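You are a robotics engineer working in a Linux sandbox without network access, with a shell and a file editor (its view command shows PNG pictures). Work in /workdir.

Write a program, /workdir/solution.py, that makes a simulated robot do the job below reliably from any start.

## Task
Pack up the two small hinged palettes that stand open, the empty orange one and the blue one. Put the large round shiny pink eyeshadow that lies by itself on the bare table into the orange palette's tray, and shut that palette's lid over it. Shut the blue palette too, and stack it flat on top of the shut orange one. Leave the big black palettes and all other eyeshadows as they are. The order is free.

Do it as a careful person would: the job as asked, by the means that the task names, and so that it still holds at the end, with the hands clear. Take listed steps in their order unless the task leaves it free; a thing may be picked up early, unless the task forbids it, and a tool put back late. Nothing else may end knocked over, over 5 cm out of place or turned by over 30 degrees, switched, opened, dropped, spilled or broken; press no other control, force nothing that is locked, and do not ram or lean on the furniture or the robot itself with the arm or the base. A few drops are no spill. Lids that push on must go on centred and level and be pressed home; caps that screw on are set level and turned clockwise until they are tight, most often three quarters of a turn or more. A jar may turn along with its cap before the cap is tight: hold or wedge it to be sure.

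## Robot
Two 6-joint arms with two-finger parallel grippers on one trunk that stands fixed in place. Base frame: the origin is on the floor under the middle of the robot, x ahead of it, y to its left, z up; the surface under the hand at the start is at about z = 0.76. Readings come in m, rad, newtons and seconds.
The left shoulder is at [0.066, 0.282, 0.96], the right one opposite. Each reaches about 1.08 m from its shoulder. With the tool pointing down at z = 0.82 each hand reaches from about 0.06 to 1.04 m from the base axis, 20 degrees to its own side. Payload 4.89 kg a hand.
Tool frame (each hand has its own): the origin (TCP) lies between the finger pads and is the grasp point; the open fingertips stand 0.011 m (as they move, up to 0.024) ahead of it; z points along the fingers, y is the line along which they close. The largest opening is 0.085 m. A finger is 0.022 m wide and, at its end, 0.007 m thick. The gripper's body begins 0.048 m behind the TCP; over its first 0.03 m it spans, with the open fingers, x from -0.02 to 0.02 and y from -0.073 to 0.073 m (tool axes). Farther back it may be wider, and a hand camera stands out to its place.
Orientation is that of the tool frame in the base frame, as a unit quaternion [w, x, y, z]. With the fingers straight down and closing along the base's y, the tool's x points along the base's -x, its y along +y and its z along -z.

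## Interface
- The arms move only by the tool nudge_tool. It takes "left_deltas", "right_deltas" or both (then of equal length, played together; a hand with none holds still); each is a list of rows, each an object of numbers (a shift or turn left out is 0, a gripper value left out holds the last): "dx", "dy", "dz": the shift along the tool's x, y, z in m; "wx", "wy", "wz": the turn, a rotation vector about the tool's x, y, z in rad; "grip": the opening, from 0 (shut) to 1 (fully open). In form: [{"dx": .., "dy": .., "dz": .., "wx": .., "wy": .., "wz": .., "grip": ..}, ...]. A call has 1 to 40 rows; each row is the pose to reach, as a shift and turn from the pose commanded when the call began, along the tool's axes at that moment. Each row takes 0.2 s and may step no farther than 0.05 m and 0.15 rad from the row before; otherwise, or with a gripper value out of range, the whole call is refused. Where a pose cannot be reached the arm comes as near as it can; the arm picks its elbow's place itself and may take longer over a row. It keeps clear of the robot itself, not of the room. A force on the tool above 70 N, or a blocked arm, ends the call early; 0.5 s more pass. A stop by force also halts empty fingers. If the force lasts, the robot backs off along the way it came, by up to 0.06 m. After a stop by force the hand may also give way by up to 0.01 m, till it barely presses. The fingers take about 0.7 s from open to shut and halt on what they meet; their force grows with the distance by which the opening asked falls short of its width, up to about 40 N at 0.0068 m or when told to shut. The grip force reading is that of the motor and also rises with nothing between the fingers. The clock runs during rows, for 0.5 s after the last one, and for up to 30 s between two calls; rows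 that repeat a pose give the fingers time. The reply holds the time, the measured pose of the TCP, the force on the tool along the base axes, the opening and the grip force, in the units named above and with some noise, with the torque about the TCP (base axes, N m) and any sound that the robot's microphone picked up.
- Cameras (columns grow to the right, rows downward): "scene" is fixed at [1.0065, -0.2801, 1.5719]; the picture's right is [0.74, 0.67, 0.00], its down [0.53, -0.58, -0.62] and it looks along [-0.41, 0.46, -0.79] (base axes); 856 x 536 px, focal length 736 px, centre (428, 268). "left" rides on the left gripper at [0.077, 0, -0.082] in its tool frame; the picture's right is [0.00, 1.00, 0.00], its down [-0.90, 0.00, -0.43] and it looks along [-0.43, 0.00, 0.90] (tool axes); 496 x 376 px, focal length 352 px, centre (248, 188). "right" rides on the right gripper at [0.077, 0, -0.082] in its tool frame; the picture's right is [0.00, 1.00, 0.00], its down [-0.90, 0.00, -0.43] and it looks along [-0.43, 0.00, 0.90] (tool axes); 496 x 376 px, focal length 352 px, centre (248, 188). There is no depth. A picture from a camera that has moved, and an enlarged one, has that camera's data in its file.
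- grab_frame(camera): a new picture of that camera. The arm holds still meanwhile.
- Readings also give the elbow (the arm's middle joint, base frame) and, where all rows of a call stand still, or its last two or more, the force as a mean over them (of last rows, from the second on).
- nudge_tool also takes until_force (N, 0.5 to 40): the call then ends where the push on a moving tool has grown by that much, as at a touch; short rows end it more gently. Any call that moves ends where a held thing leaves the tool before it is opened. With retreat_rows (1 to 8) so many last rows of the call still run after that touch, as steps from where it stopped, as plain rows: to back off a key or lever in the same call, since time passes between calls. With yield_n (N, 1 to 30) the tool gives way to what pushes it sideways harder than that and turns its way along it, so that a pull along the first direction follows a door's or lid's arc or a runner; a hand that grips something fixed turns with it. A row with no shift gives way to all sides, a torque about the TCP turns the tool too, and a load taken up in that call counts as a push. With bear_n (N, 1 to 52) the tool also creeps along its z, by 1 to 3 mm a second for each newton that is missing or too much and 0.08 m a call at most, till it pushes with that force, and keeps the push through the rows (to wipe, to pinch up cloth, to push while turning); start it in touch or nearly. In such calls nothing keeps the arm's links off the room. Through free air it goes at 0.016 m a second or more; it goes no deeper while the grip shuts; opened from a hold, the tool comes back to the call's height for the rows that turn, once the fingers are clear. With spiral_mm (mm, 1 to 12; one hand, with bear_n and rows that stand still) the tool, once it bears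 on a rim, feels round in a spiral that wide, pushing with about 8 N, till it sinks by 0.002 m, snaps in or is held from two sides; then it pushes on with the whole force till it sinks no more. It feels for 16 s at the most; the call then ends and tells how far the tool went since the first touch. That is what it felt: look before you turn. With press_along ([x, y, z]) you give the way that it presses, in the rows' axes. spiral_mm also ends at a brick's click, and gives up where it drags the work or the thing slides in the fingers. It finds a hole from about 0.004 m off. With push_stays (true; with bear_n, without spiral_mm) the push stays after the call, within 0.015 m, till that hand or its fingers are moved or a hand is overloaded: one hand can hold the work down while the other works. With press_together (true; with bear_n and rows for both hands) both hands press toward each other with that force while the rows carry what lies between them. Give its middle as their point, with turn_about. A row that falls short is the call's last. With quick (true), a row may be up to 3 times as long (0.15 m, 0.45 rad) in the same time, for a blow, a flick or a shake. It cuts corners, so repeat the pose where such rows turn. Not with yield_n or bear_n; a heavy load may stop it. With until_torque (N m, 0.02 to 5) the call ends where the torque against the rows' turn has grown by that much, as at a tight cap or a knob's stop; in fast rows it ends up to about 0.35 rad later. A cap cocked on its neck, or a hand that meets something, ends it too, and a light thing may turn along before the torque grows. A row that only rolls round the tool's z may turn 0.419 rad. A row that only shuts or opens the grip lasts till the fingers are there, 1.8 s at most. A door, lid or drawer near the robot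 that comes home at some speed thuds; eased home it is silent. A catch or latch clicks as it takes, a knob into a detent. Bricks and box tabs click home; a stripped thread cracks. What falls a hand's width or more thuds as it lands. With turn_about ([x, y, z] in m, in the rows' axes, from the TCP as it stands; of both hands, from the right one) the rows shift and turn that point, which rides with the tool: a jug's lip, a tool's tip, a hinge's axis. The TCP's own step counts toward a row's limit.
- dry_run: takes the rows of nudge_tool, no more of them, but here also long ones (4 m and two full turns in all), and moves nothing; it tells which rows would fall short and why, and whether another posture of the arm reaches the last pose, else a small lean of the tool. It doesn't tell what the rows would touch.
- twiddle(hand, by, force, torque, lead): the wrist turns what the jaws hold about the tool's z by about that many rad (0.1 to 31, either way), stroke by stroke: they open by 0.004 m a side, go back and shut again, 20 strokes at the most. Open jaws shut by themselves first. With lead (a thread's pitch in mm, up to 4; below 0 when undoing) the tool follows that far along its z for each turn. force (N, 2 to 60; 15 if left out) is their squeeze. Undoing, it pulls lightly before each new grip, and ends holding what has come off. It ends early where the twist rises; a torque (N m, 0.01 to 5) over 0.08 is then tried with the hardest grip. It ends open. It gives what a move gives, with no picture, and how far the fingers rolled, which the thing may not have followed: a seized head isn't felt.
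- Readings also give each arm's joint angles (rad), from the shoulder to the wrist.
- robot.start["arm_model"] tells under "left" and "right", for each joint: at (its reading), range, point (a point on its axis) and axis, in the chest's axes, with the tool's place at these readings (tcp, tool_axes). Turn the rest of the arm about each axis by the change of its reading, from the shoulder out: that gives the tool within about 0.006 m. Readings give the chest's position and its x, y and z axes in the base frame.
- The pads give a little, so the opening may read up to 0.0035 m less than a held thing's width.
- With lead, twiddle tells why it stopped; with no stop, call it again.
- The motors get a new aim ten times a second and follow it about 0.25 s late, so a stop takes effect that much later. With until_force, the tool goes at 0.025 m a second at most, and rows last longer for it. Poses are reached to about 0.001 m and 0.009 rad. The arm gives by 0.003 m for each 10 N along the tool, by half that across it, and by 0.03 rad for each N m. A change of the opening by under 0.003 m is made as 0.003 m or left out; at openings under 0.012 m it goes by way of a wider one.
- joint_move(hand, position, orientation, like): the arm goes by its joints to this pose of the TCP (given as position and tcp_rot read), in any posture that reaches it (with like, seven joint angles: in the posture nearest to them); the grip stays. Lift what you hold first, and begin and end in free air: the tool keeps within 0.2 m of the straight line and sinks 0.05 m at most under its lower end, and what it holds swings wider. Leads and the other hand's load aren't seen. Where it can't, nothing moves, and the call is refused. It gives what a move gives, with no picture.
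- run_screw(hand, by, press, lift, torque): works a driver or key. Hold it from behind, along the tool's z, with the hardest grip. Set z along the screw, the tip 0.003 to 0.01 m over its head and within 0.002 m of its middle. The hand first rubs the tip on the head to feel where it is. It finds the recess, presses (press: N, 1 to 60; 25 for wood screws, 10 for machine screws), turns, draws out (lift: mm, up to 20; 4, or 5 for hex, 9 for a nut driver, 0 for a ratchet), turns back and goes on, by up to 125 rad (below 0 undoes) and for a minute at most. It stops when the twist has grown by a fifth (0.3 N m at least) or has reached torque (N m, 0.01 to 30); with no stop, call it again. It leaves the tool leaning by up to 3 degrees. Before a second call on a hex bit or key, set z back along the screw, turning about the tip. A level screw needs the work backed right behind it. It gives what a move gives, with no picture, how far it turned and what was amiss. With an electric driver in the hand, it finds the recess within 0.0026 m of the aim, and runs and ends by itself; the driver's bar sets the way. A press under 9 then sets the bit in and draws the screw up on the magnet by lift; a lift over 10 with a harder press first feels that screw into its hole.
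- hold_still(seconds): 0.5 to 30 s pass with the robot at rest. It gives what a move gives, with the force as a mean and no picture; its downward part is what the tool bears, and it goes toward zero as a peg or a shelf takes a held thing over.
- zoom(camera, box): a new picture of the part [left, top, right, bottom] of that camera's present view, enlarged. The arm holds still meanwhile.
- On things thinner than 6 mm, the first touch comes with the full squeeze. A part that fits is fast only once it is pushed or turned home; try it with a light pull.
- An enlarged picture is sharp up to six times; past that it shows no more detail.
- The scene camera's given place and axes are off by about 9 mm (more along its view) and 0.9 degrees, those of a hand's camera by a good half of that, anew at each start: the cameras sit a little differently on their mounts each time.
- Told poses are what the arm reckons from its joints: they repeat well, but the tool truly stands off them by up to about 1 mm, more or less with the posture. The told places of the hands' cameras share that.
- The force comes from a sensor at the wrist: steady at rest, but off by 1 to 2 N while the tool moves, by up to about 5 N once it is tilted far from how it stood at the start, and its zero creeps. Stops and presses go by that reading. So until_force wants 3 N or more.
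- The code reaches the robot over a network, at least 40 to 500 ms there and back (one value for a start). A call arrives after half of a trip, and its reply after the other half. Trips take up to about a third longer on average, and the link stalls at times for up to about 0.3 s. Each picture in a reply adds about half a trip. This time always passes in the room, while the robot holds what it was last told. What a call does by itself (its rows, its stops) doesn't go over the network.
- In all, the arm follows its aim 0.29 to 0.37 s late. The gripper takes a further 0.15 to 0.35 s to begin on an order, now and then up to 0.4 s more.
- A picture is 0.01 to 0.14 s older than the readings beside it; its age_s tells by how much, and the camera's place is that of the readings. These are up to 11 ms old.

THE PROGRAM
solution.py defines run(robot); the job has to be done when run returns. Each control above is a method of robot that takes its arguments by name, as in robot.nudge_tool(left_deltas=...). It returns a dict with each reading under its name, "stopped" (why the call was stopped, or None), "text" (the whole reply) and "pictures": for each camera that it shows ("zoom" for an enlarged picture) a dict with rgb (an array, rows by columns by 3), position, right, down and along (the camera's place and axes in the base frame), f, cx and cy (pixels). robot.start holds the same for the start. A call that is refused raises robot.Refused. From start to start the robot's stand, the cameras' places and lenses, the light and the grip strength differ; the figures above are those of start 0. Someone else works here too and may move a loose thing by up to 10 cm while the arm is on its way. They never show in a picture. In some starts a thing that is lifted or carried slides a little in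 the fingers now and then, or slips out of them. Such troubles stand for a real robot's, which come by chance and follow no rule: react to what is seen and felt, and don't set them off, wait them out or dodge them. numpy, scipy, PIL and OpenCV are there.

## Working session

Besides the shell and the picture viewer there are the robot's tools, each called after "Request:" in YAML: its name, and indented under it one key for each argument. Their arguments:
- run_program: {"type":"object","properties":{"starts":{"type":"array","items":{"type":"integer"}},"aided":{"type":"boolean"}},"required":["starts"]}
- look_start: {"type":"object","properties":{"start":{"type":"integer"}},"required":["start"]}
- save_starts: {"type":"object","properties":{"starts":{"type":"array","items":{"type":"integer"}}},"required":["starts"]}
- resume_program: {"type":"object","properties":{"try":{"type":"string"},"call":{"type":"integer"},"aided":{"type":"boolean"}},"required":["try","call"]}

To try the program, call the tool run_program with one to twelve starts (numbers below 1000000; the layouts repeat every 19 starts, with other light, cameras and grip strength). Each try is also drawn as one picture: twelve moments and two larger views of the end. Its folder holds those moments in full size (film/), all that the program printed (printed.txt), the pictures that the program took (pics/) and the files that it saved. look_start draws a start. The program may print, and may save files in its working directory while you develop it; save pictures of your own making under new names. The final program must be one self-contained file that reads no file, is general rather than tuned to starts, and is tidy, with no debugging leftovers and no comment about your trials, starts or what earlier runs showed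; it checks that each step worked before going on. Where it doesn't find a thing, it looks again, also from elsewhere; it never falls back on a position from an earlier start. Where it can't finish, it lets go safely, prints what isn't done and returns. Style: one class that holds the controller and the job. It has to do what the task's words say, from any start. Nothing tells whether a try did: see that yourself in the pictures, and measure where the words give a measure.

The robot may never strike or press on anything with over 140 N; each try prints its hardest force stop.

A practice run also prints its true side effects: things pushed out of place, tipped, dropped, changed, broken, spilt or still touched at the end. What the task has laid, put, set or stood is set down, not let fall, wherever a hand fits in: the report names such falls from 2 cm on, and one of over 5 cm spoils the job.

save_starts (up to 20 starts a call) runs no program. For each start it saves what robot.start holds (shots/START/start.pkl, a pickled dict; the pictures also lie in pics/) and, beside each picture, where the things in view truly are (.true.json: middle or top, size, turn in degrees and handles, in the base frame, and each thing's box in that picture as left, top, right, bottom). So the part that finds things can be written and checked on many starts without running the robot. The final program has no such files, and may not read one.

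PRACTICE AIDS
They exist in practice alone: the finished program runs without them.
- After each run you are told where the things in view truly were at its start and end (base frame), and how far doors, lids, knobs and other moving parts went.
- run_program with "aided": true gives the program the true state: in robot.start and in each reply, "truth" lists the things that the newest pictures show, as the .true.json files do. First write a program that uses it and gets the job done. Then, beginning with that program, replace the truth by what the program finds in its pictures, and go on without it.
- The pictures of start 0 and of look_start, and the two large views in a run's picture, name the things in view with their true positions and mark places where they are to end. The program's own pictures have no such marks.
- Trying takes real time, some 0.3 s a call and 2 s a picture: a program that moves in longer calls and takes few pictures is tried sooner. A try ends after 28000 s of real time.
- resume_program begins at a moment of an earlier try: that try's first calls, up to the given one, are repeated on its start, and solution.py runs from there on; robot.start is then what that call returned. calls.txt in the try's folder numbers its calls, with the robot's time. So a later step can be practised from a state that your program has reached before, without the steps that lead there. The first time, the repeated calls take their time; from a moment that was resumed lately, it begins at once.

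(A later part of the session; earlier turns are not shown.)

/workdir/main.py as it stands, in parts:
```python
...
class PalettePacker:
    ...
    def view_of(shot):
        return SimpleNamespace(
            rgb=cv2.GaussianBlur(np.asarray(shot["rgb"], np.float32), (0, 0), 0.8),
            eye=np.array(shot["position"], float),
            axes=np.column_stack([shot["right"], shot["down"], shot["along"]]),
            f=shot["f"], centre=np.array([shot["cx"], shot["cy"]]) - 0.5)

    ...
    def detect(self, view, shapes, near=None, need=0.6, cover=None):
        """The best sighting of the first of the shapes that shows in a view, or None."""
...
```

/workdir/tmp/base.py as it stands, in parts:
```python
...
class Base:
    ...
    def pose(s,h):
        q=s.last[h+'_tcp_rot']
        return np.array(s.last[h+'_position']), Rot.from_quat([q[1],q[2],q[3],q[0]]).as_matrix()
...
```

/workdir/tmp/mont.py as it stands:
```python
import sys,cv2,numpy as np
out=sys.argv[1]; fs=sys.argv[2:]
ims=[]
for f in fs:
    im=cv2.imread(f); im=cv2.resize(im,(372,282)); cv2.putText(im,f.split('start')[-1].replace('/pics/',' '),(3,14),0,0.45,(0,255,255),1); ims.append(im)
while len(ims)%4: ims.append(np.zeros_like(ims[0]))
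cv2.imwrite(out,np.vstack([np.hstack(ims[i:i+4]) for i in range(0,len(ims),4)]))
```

View /workdir/tmp/m.png

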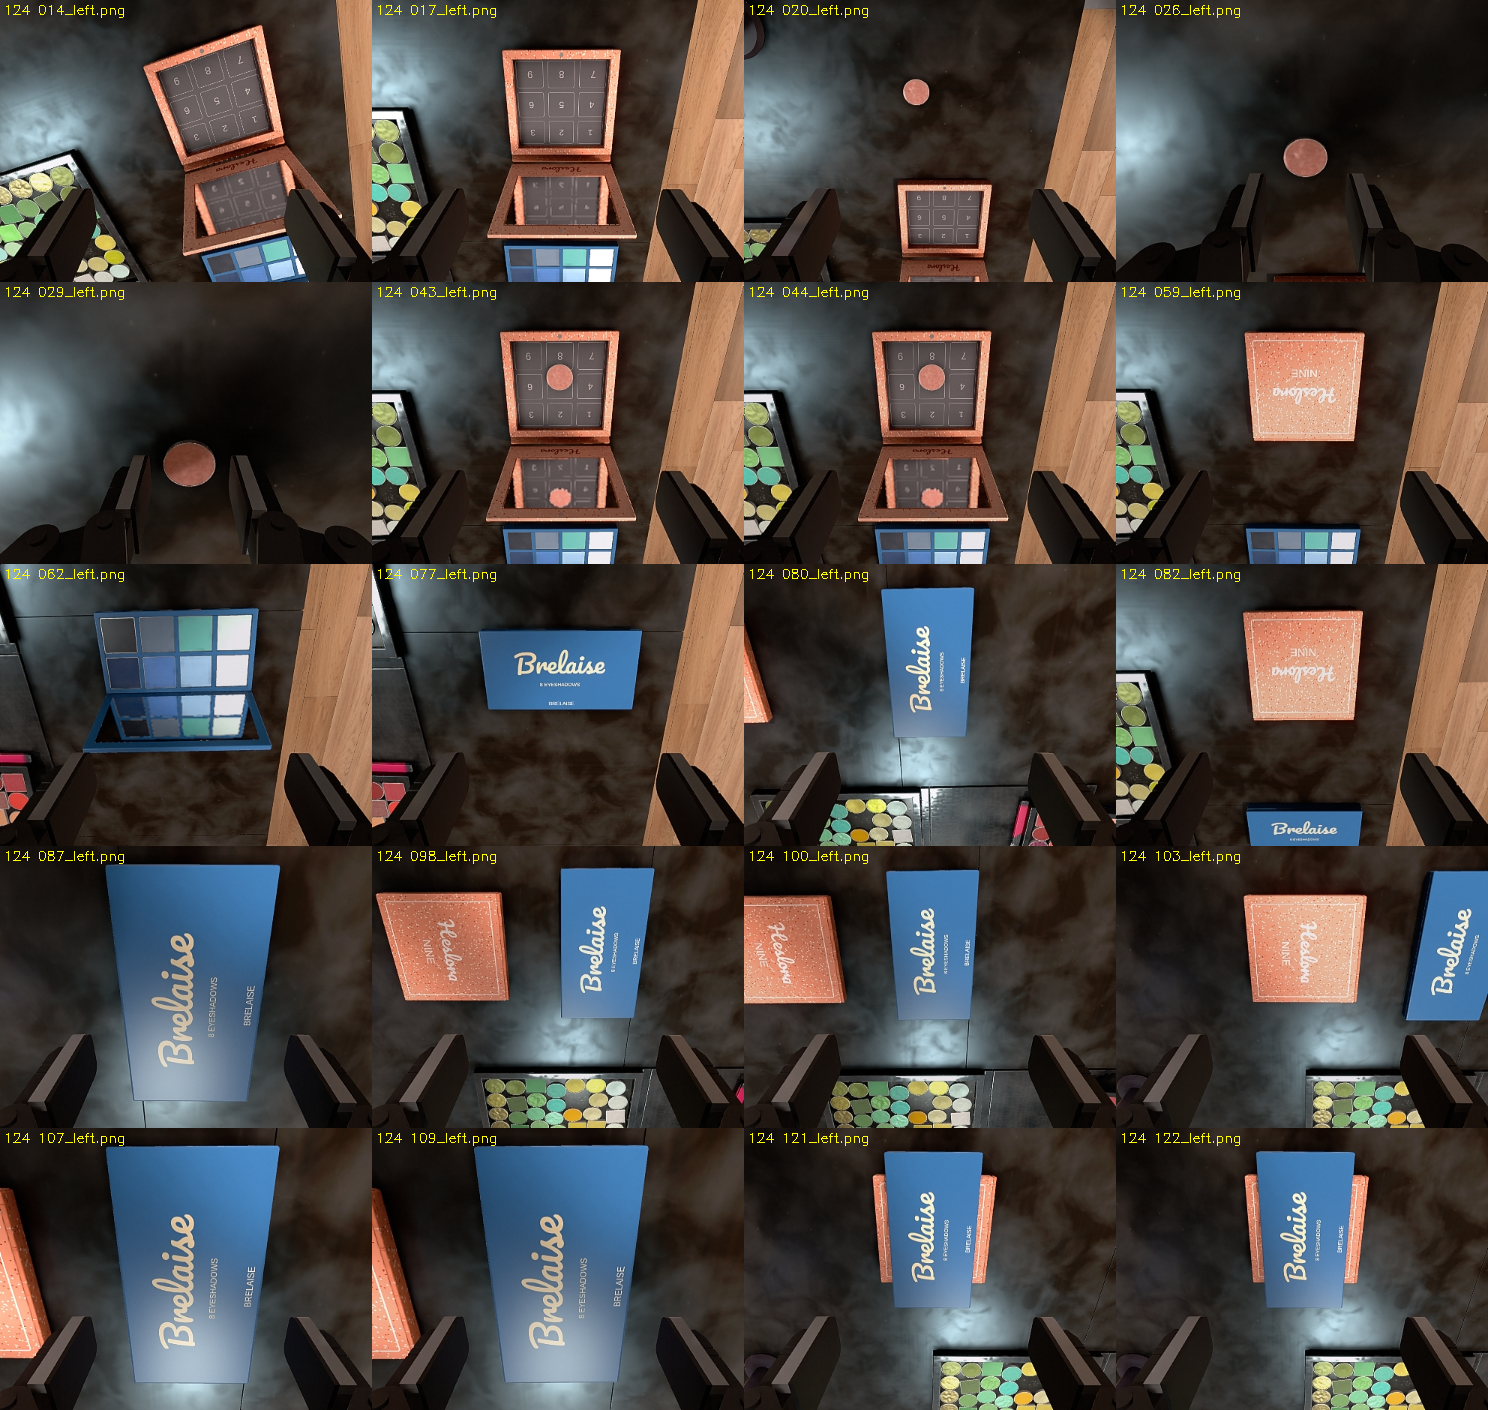

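View /workdir/tmp/lo22.png

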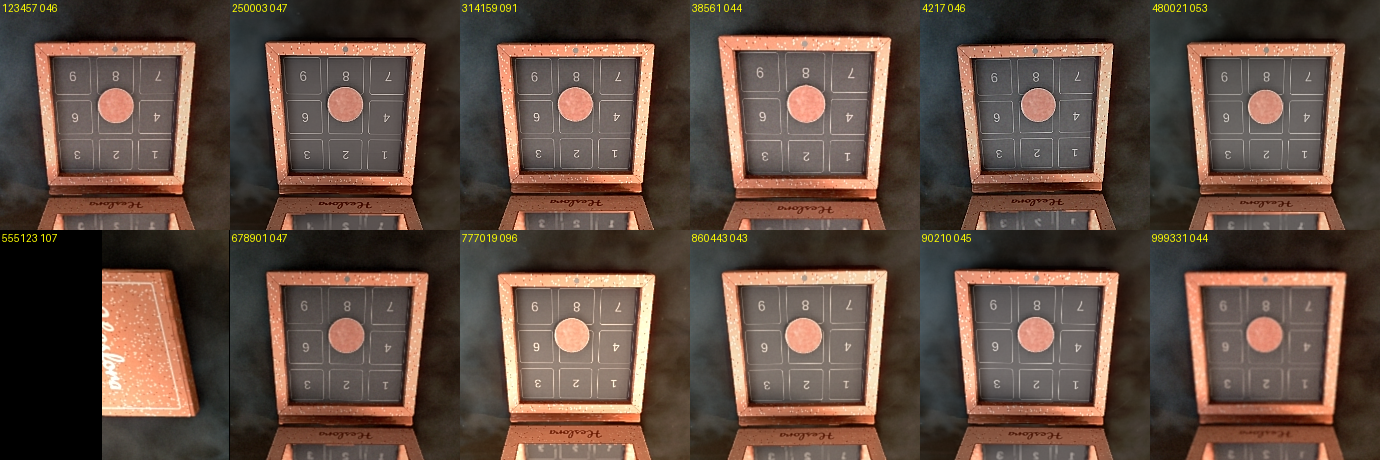

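```bash
cd /workdir; python3 tmp/mont.py tmp/m.png $(ls runs/024_start121/pics/*_left.png | sed -n 2,13p) $(ls runs/024_start125/pics/*_left.png | sed -n 6,9p) $(ls runs/024_start130/pics/*_left.png | sed -n 7,10p); ls runs/024_start12[15]/pics runs/024_start130/pics | grep png | tr '\n' ' '
```

```text
000_left.png 000_right.png 000_scene.png 002_scene.png 004_left.png 007_left.png 010_left.png 012_left.png 015_left.png 017_left.png 020_left.png 021_scene.png 023_left.png 029_left.png 032_left.png 034_left.png 036_left.png 050_left.png 052_left.png 066_left.png 067_scene.png 069_left.png 084_left.png 087_left.png 089_left.png 094_left.png 107_left.png 108_left.png 000_left.png 000_right.png 000_scene.png 002_scene.png 005_left.png 008_left.png 010_left.png 014_left.png 017_left.png 019_left.png 022_left.png 023_scene.png 025_left.png 032_left.png 034_left.png 049_left.png 050_left.png 065_left.png 066_scene.png 068_left.png 083_left.png 086_left.png 088_left.png 093_left.png 105_left.png 106_left.png 000_left.png 000_right.png 000_scene.png 002_scene.png 005_left.png 007_left.png 010_left.png 013_left.png 015_left.png 018_left.png 019_scene.png 021_left.png 023_left.png 030_left.png 032_left.png 047_left.png 048_left.png 063_left.png 064_scene.png 066_left.png 081_left.png 084_left.png 086_left.png 091_left.png 104_left.png 105_left.png 
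```

View /workdir/tmp/m.png

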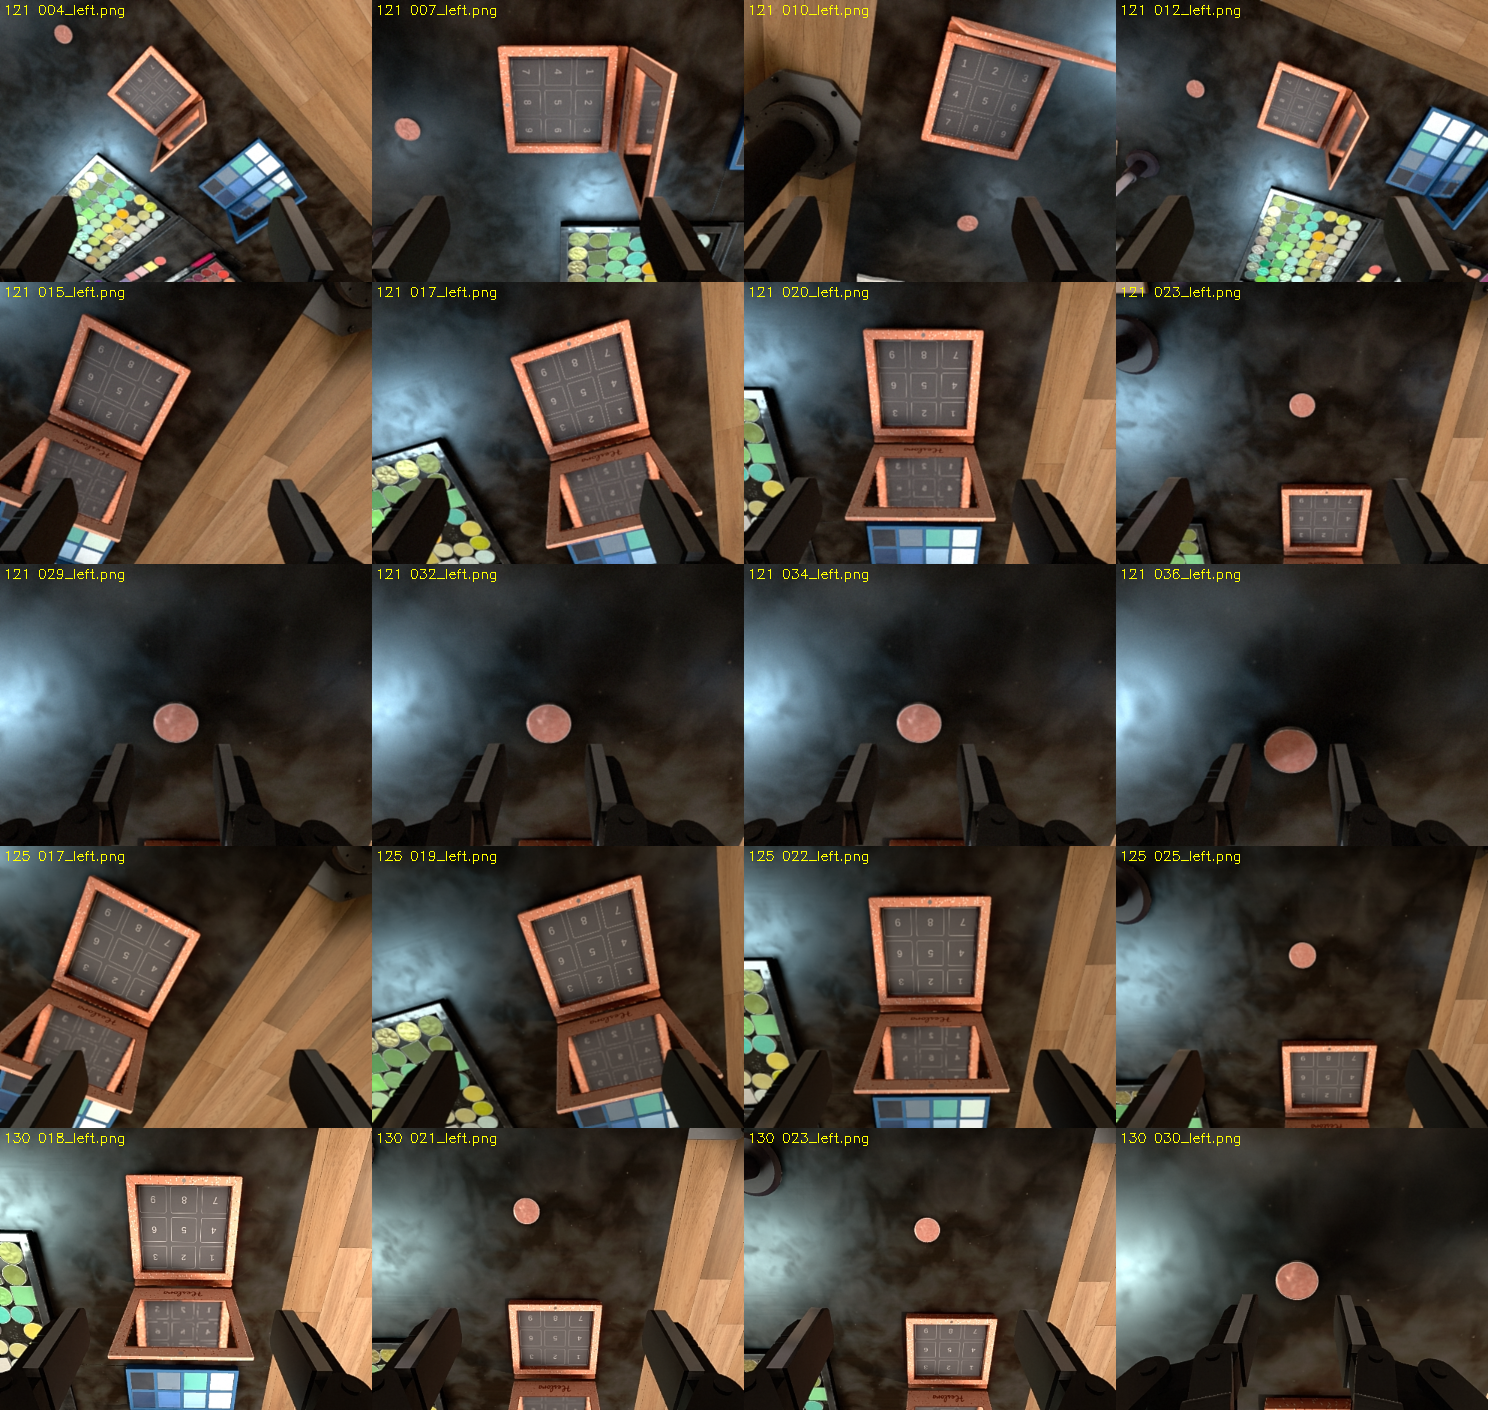

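```bash
cd /workdir; cat > tmp/chk_scene.py <<'E'
import sys,json,glob,importlib.util,numpy as np,cv2
from PIL import Image
def load(p):
    s=importlib.util.spec_from_file_location('m',p); m=importlib.util.module_from_spec(s); s.loader.exec_module(m); return m
Ms=[load('main.py'),load('tmp/main_v32.py')]
for r in sys.argv[1:]:
    f=r+'/pics/002_scene.png'; d=json.load(open(f[:-4]+'.json')); rgb=np.array(Image.open(f).convert('RGB'))
    row=[]
    for M in Ms:
        P=M.PalettePacker.__new__(M.PalettePacker); P.known={}
        v=P.view_of(dict(d,rgb=rgb))
        s=P.detect(v,[M.ORANGE_OPEN],None,need=0.45)
        row.append(None if s is None else (s.pose[:2].round(3).tolist(),round(float(s.support),2)))
    print(r.split('start')[-1],row)
E
python3 tmp/chk_scene.py runs/024_start*; python3 - <<'E'
import cv2,numpy as np
a=[cv2.imread(f'/workdir/runs/024_start{s}/pics/002_scene.png') for s in (121,125)]
cv2.imwrite('/workdir/tmp/m.png',np.hstack(a))
E
```

```text
121 [None, None]
122 [([0.707, -0.033], 1.0), ([0.707, -0.033], 1.0)]
123 [([0.665, 0.008], 1.0), ([0.665, 0.008], 1.0)]
124 [([0.699, -0.016], 0.97), ([0.699, -0.016], 0.96)]
125 [None, None]
126 [None, None]
127 [([0.701, -0.026], 1.0), ([0.701, -0.026], 1.0)]
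128 [([0.701, -0.048], 1.0), ([0.701, -0.048], 0.99)]
129 [None, None]
130 [([0.694, -0.009], 0.69), ([0.923, -0.13], 0.49)]
131 [([0.702, -0.017], 0.68), ([0.702, -0.018], 0.74)]
777019 [([0.696, -0.031], 0.96), ([0.696, -0.031], 1.0)]
```

View /workdir/tmp/m.png

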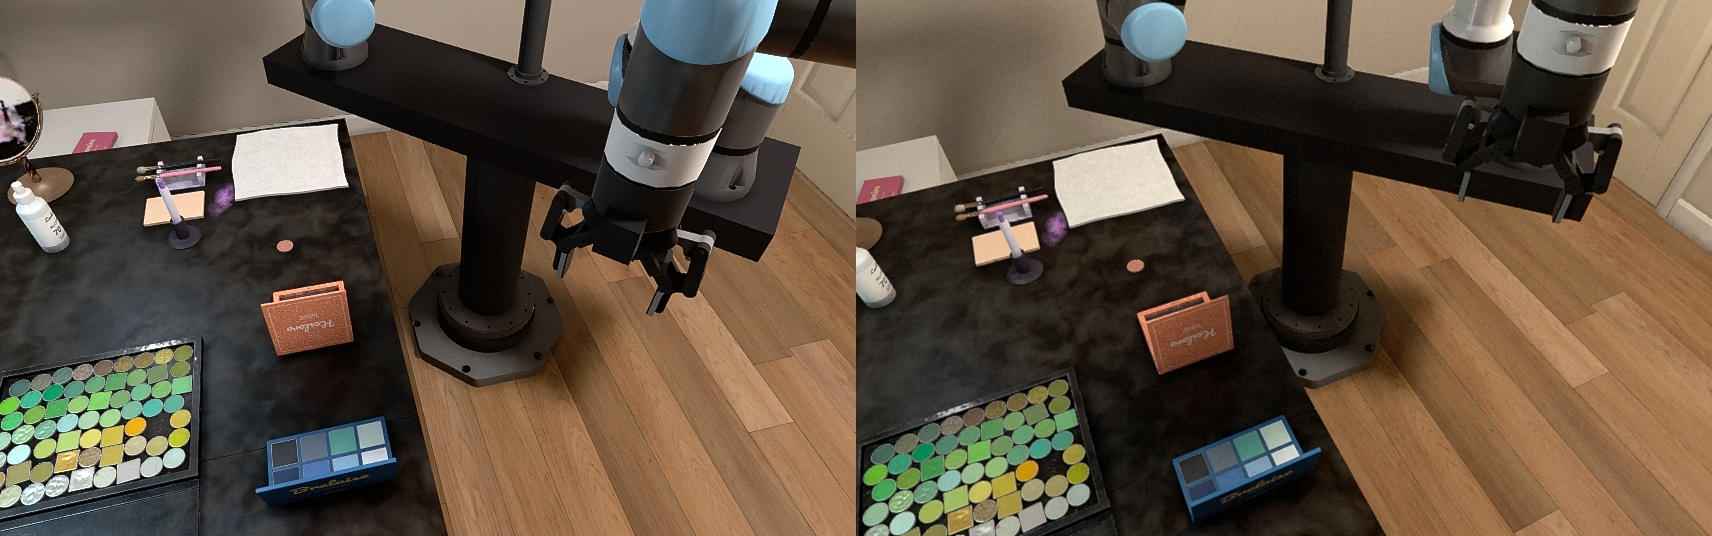

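```bash
cd /workdir; for s in 122 126 131 123 129; do ls runs/024_start$s/pics | grep png | sed 's/.png//;s/_left/L/;s/_scene/S/' | tr '\n' ' '; echo; done; python3 tmp/mont.py tmp/m.png $(ls runs/024_start122/pics/*_left.png | sed -n 8,11p) $(ls runs/024_start126/pics/*_left.png | sed -n 9,12p) $(ls runs/024_start131/pics/*_left.png | sed -n 8,11p) $(ls runs/024_start123/pics/*_left.png | sed -n 10,17p) $(ls runs/024_start129/pics/*_left.png | tail -12 | sed -n '1p;2p;4p;6p')
```

```text
000L 000_right 000S 002S 005L 007L 010L 012L 015L 017L 018S 020L 026L 031L 034L 036L 042L 044L 058L 059L 074L 075S 077L 091L 094L 096L 101L 103L 105L 117L 118L 
000L 000_right 000S 002S 004L 007L 009L 012L 015L 017L 020L 021S 023L 026L 032L 037L 040L 042L 049L 051L 053L 068L 069L 083L 085S 087L 101L 104L 106L 111L 113L 125L 126L 
000L 000_right 000S 002S 005L 007L 010L 012L 015L 017L 018S 020L 023L 029L 034L 036L 038L 044L 047L 061L 062L 076L 077S 079L 093L 096L 098L 103L 115L 116L 
000L 000_right 000S 002S 004L 007L 009L 012L 014L 017L 018S 020L 026L 028L 031L 043L 046L 052L 057L 059L 061L 067L 070L 084L 085L 099L 100S 102L 116L 118L 121L 125L 137L 138L 
000L 000_right 000S 002S 004L 007L 009L 012L 014L 017L 020L 021S 023L 029L 032L 046L 047L 062L 063S 065L 080L 083L 093L 096L 098L 110L 112L 114L 119L 131L 133L 
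```

View /workdir/tmp/m.png

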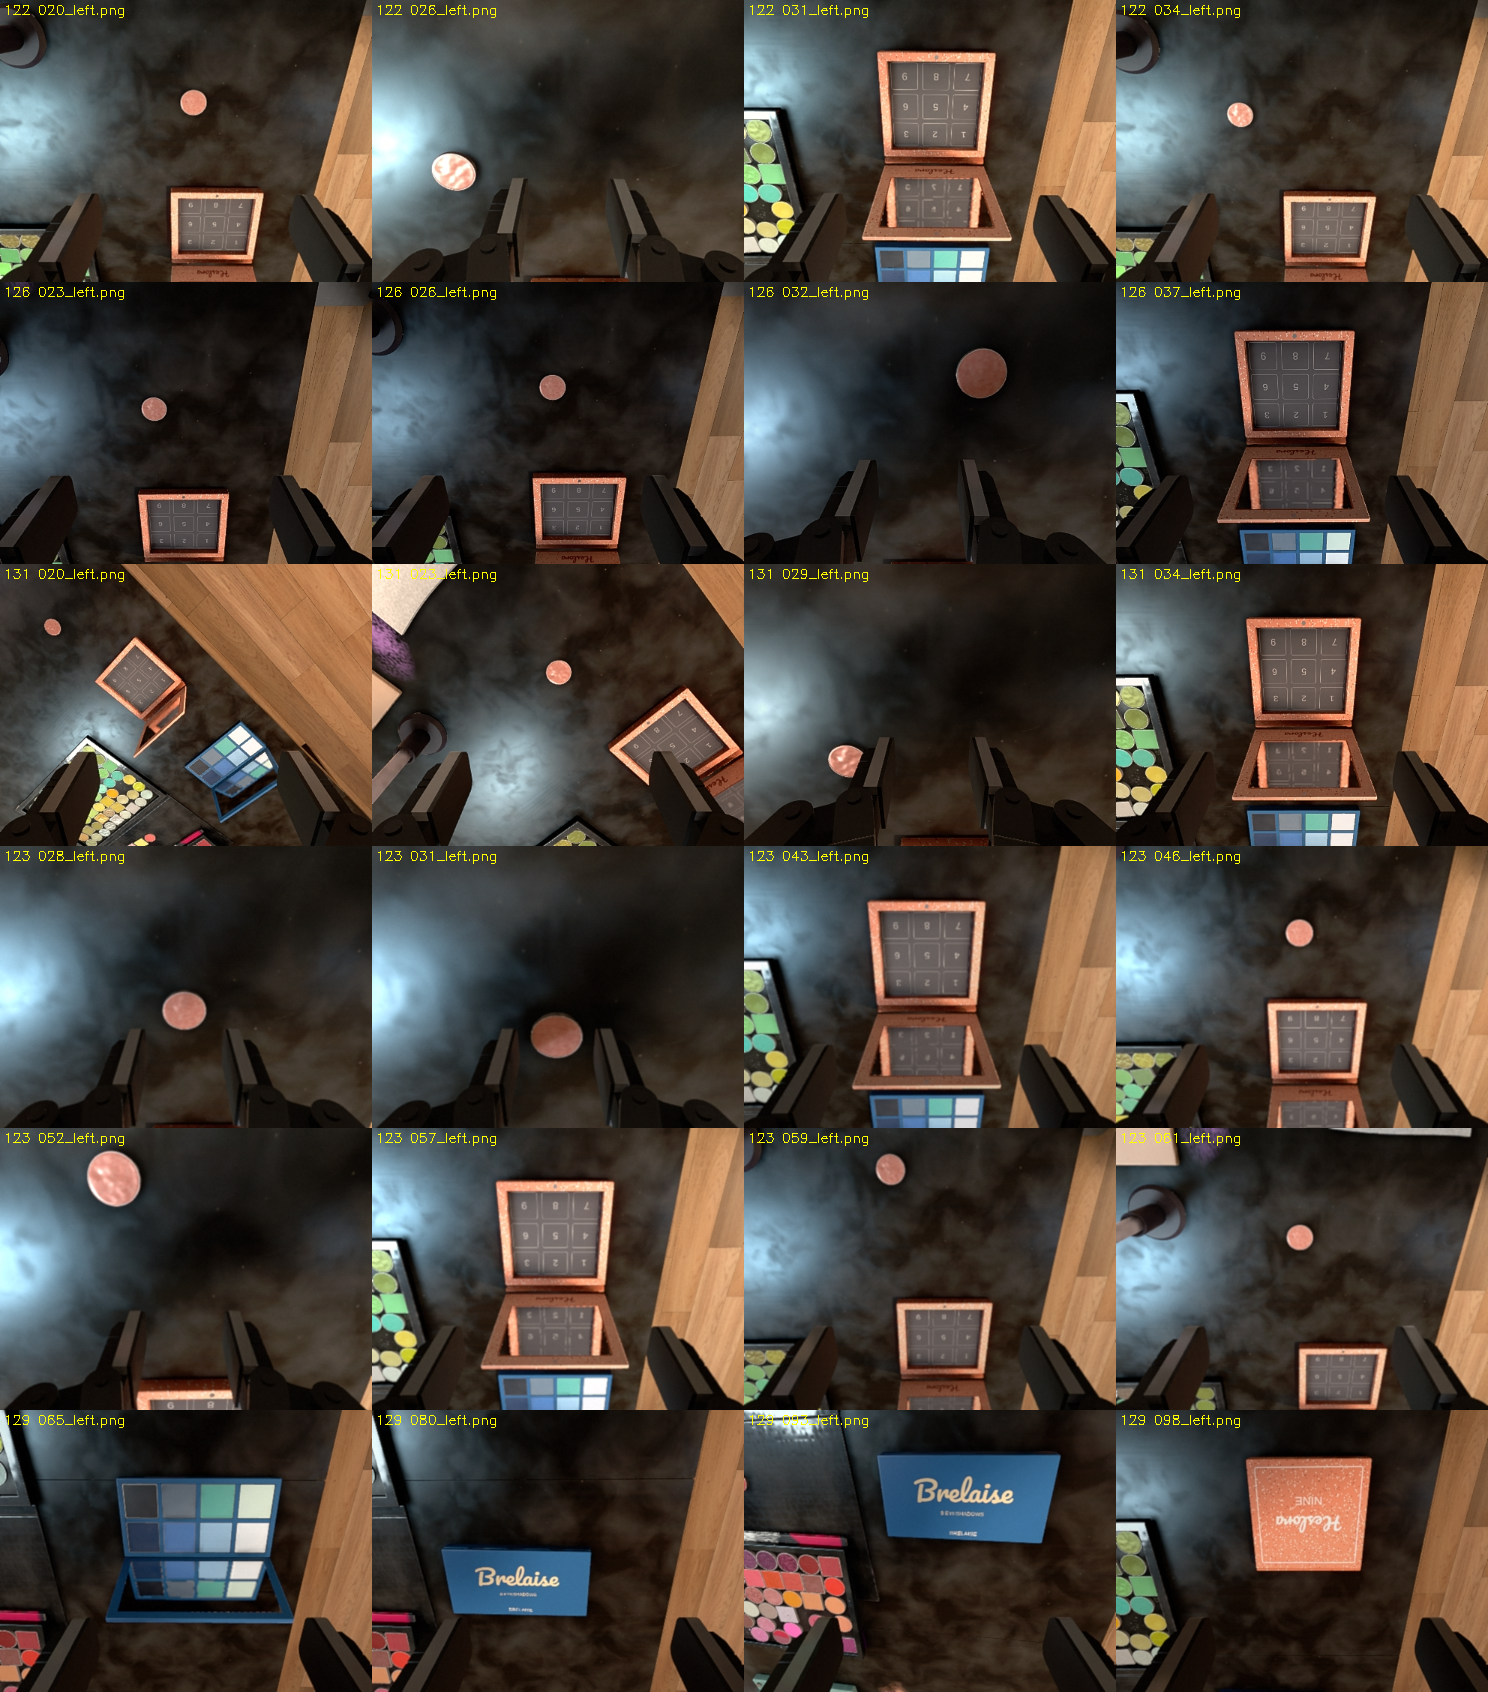

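Request:
run_program:
  starts: [132,133,134,135,136,137,138,139,20481,66013,401777,908264]
  aided: false

```text
start 132: the program ran to its end; ended at 161 s after 83 calls; force stops 0; side effects: none; picture: runs/025_start132/film.png
truly, at the start (base frame, m): round salmon metallic eyeshadow middle [0.608, -0.17, 0.762], turned -135.0 degrees; nine-pan palette top [0.7, -0.035, 0.764], turned -45.0 degrees; nine-pan palette lid middle [0.745, 0.009, 0.827], turned to 88.0 degrees (shut 0.0, open 180.0); ocean palette lid middle [0.897, 0.162, 0.809], turned to 100.1 degrees (shut 0.0, open 150.0); ocean palette middle [0.863, 0.127, 0.765], turned -135.0 degrees; nine-pan palette middle [0.7, -0.035, 0.765], turned -135.0 degrees; release button of the pan lifter middle [0.682, -0.329, 0.88], slid to -0.0 (shut 0.0, open 0.01); magnetic pan lifter middle [0.682, -0.329, 0.822], turned -135.0 degrees; face cloth middle [0.424, -0.321, 0.763], its own corners [[0.427, -0.173, 0.763], [0.279, -0.313, 0.763], [0.42, -0.462, 0.763], [0.568, -0.323, 0.764]], 100% lying open; lifter stand middle [0.682, -0.329, 0.782], turned -135.0 degrees; shader brush middle [0.582, -0.444, 0.784], turned -45.0 degrees; swatch tile middle [0.64, -0.4, 0.763], turned -135.0 degrees; blending brush middle [0.564, -0.462, 0.784], turned -45.0 degrees; brush rest middle [0.573, -0.453, 0.773], turned -135.0 degrees; nine-pan palette spine middle [0.742, 0.006, 0.766], turned to 46.0 degrees (shut 0.0, open 90.0)
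truly, at the end (base frame, m): nine-pan palette top [0.7, -0.035, 0.764], turned -45.0 degrees; nine-pan palette lid middle [0.7, -0.035, 0.773], turned to -0.0 degrees (shut 0.0, open 180.0); ocean palette lid middle [0.7, -0.033, 0.787], turned to -0.0 degrees (shut 0.0, open 150.0); ocean palette middle [0.7, -0.033, 0.779], turned -135.0 degrees; nine-pan palette middle [0.7, -0.035, 0.765], turned -135.0 degrees; nine-pan palette spine middle [0.739, 0.004, 0.768], turned to 90.0 degrees (shut 0.0, open 90.0); round olive shimmer eyeshadow middle [0.85, -0.147, 0.766], turned -135.0 degrees; round olive satin eyeshadow middle [0.87, -0.13, 0.766], turned -135.0 degrees; square fern green matte eyeshadow middle [0.886, -0.108, 0.766], turned -135.0 degrees; round khaki glitter eyeshadow middle [0.868, -0.166, 0.766], turned -135.0 degrees; round jade satin eyeshadow middle [0.912, -0.096, 0.766], turned -135.0 degrees; square moss matte eyeshadow middle [0.892, -0.151, 0.766], turned -126.0 degrees; round mustard satin eyeshadow middle [0.923, -0.072, 0.766], turned -135.0 degrees; round leaf green satin eyeshadow middle [0.906, -0.127, 0.766], turned -135.0 degrees; round olive metallic eyeshadow middle [0.887, -0.184, 0.766], turned -135.0 degrees; round chartreuse shimmer eyeshadow middle [0.942, -0.053, 0.766], turned -135.0 degrees
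truly, parts that move: nine-pan palette lid turns from 0 (shut) to 180 (open) degrees: 88 at the start, -0 to 88.4 on the way, -0 at the end; ocean palette lid turns from 0 (shut) to 150 (open) degrees: 100.1 at the start, -0 to 100.1 on the way, -0 at the end; release button of the pan lifter slides from 0 (shut) to 10 (open) mm: -0 at the start, -0 to -0 on the way, -0 at the end; nine-pan palette spine turns from 0 (shut) to 90 (open) degrees: 46 at the start, 45.8 to 90 on the way, 90 at the end
Done: both palettes are shut and stacked, with the eyeshadow inside.

start 133: the program ran to its end; ended at 166 s after 85 calls; force stops 0; side effects: none; picture: runs/025_start133/film.png
truly, at the start (base frame, m): round salmon metallic eyeshadow middle [0.643, -0.134, 0.762], turned -135.0 degrees; nine-pan palette top [0.735, 0.0, 0.764], turned -45.0 degrees; nine-pan palette lid middle [0.78, 0.045, 0.827], turned to 88.0 degrees (shut 0.0, open 180.0); ocean palette lid middle [0.933, 0.197, 0.809], turned to 100.1 degrees (shut 0.0, open 150.0); ocean palette middle [0.898, 0.163, 0.765], turned -135.0 degrees; nine-pan palette middle [0.735, 0.0, 0.765], turned -135.0 degrees; release button of the pan lifter middle [0.718, -0.293, 0.88], slid to -0.0 (shut 0.0, open 0.01); magnetic pan lifter middle [0.718, -0.293, 0.822], turned -135.0 degrees; button of the alcohol mister middle [0.841, -0.467, 0.883], slid to -0.0 (shut 0.0, open 0.006); lifter stand middle [0.718, -0.293, 0.782], turned -135.0 degrees; shader brush middle [0.618, -0.408, 0.784], turned -45.0 degrees; swatch tile middle [0.675, -0.364, 0.763], turned -135.0 degrees; blending brush middle [0.6, -0.426, 0.784], turned -45.0 degrees; brush rest middle [0.608, -0.417,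 0.773], turned -135.0 degrees; alcohol mister middle [0.841, -0.467, 0.817], turned -135.0 degrees; face cloth middle [0.46, -0.286, 0.763], its own corners [[0.463, -0.137, 0.763], [0.315, -0.277, 0.763], [0.455, -0.427, 0.763], [0.603, -0.287, 0.764]], 100% lying open
truly, at the end (base frame, m): nine-pan palette top [0.735, 0.0, 0.764], turned -45.0 degrees; nine-pan palette lid middle [0.735, 0.0, 0.773], turned to -0.0 degrees (shut 0.0, open 180.0); ocean palette lid middle [0.737, 0.002, 0.787], turned to -0.0 degrees (shut 0.0, open 150.0); ocean palette middle [0.737, 0.002, 0.779], turned -135.0 degrees; nine-pan palette middle [0.735, 0.0, 0.765], turned -135.0 degrees; nine-pan palette spine middle [0.774, 0.039, 0.768], turned to 90.0 degrees (shut 0.0, open 90.0); round olive shimmer eyeshadow middle [0.885, -0.111, 0.766], turned -135.0 degrees; round olive satin eyeshadow middle [0.906, -0.094, 0.766], turned -135.0 degrees; square fern green matte eyeshadow middle [0.922, -0.073, 0.766], turned -135.0 degrees; round khaki glitter eyeshadow middle [0.903, -0.13, 0.766], turned -135.0 degrees; round jade satin eyeshadow middle [0.947, -0.061, 0.766], turned -135.0 degrees; round mustard satin eyeshadow middle [0.958, -0.036, 0.766], turned -135.0 degrees; square moss matte eyeshadow middle [0.927, -0.115, 0.766], turned -126.0 degrees; round leaf green satin eyeshadow middle [0.941, -0.092, 0.766], turned -135.0 degrees; release button of the pan lifter middle [0.718, -0.293, 0.88], slid to -0.0 (shut 0.0, open 0.01); round olive metallic eyeshadow middle [0.922, -0.149, 0.766], turned -135.0 degrees
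truly, parts that move: nine-pan palette lid turns from 0 (shut) to 180 (open) degrees: 88 at the start, -0 to 88.7 on the way, -0 at the end; ocean palette lid turns from 0 (shut) to 150 (open) degrees: 100.1 at the start, -0 to 100.1 on the way, -0 at the end; release button of the pan lifter slides from 0 (shut) to 10 (open) mm: -0 at the start, -0 to -0 on the way, -0 at the end; button of the alcohol mister slides from 0 (shut) to 6 (open) mm: -0 at the start, -0 to -0 on the way, -0 at the end; nine-pan palette spine turns from 0 (shut) to 90 (open) degrees: 46 at the start, 45.7 to 90 on the way, 90 at the end
Done: both palettes are shut and stacked, with the eyeshadow inside.

start 134: the program ran to its end; ended at 179 s after 89 calls; force stops 0; side effects: none; picture: runs/025_start134/film.png
truly, at the start (base frame, m): round salmon metallic eyeshadow middle [0.573, -0.134, 0.762], turned -135.0 degrees; nine-pan palette top [0.665, 0.0, 0.764], turned -45.0 degrees; nine-pan palette lid middle [0.709, 0.045, 0.827], turned to 88.0 degrees (shut 0.0, open 180.0); ocean palette lid middle [0.862, 0.197, 0.809], turned to 100.1 degrees (shut 0.0, open 150.0); ocean palette middle [0.827, 0.163, 0.765], turned -135.0 degrees; nine-pan palette middle [0.665, 0.0, 0.765], turned -135.0 degrees; release button of the pan lifter middle [0.647, -0.293, 0.88], slid to -0.0 (shut 0.0, open 0.01); magnetic pan lifter middle [0.647, -0.293, 0.822], turned -135.0 degrees; lifter stand middle [0.647, -0.293, 0.782], turned -135.0 degrees; swatch tile middle [0.605, -0.364, 0.763], turned -135.0 degrees; shader brush middle [0.547, -0.408, 0.784], turned -45.0 degrees; round olive shimmer eyeshadow middle [0.814, -0.111, 0.766], turned -135.0 degrees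; face cloth middle [0.389, -0.286, 0.763], its own corners [[0.392, -0.137, 0.763], [0.244, -0.277, 0.763], [0.384, -0.427, 0.763], [0.532, -0.287, 0.764]], 100% lying open; nine-pan palette spine middle [0.706, 0.042, 0.766], turned to 46.0 degrees (shut 0.0, open 90.0); round khaki glitter eyeshadow middle [0.832, -0.13, 0.766], turned -135.0 degrees; blending brush middle [0.529, -0.426, 0.784], turned -45.0 degrees
truly, at the end (base frame, m): nine-pan palette top [0.665, 0.0, 0.764], turned -45.0 degrees; nine-pan palette lid middle [0.665, 0.0, 0.773], turned to -0.0 degrees (shut 0.0, open 180.0); ocean palette lid middle [0.666, 0.002, 0.787], turned to -0.0 degrees (shut 0.0, open 150.0); ocean palette middle [0.666, 0.002, 0.779], turned -135.0 degrees; nine-pan palette middle [0.665, 0.0, 0.765], turned -135.0 degrees; nine-pan palette spine middle [0.704, 0.039, 0.768], turned to 90.0 degrees (shut 0.0, open 90.0); round olive shimmer eyeshadow middle [0.814, -0.111, 0.766], turned -135.0 degrees; round olive satin eyeshadow middle [0.835, -0.094, 0.766], turned -135.0 degrees; square fern green matte eyeshadow middle [0.851, -0.073, 0.766], turned -135.0 degrees; round khaki glitter eyeshadow middle [0.832, -0.13, 0.766], turned -135.0 degrees; round jade satin eyeshadow middle [0.877, -0.061, 0.766], turned -135.0 degrees; round mustard satin eyeshadow middle [0.887, -0.036, 0.766], turned -135.0 degrees; square moss matte eyeshadow middle [0.856, -0.115, 0.766], turned -126.0 degrees; round leaf green satin eyeshadow middle [0.87, -0.092, 0.766], turned -135.0 degrees; round olive metallic eyeshadow middle [0.851, -0.149, 0.766], turned -135.0 degrees; round chartreuse shimmer eyeshadow middle [0.906, -0.018, 0.766], turned -135.0 degrees
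truly, parts that move: nine-pan palette lid turns from 0 (shut) to 180 (open) degrees: 88 at the start, -0 to 88.3 on the way, -0 at the end; ocean palette lid turns from 0 (shut) to 150 (open) degrees: 100.1 at the start, -0 to 100.1 on the way, -0 at the end; release button of the pan lifter slides from 0 (shut) to 10 (open) mm: -0 at the start, -0 to -0 on the way, -0 at the end; nine-pan palette spine turns from 0 (shut) to 90 (open) degrees: 46 at the start, 45.8 to 90 on the way, 90 at the end
Done: both palettes are shut and stacked, with the eyeshadow inside.

start 135: the program ran to its end; ended at 152 s after 85 calls; force stops 0; side effects: none; picture: runs/025_start135/film.png
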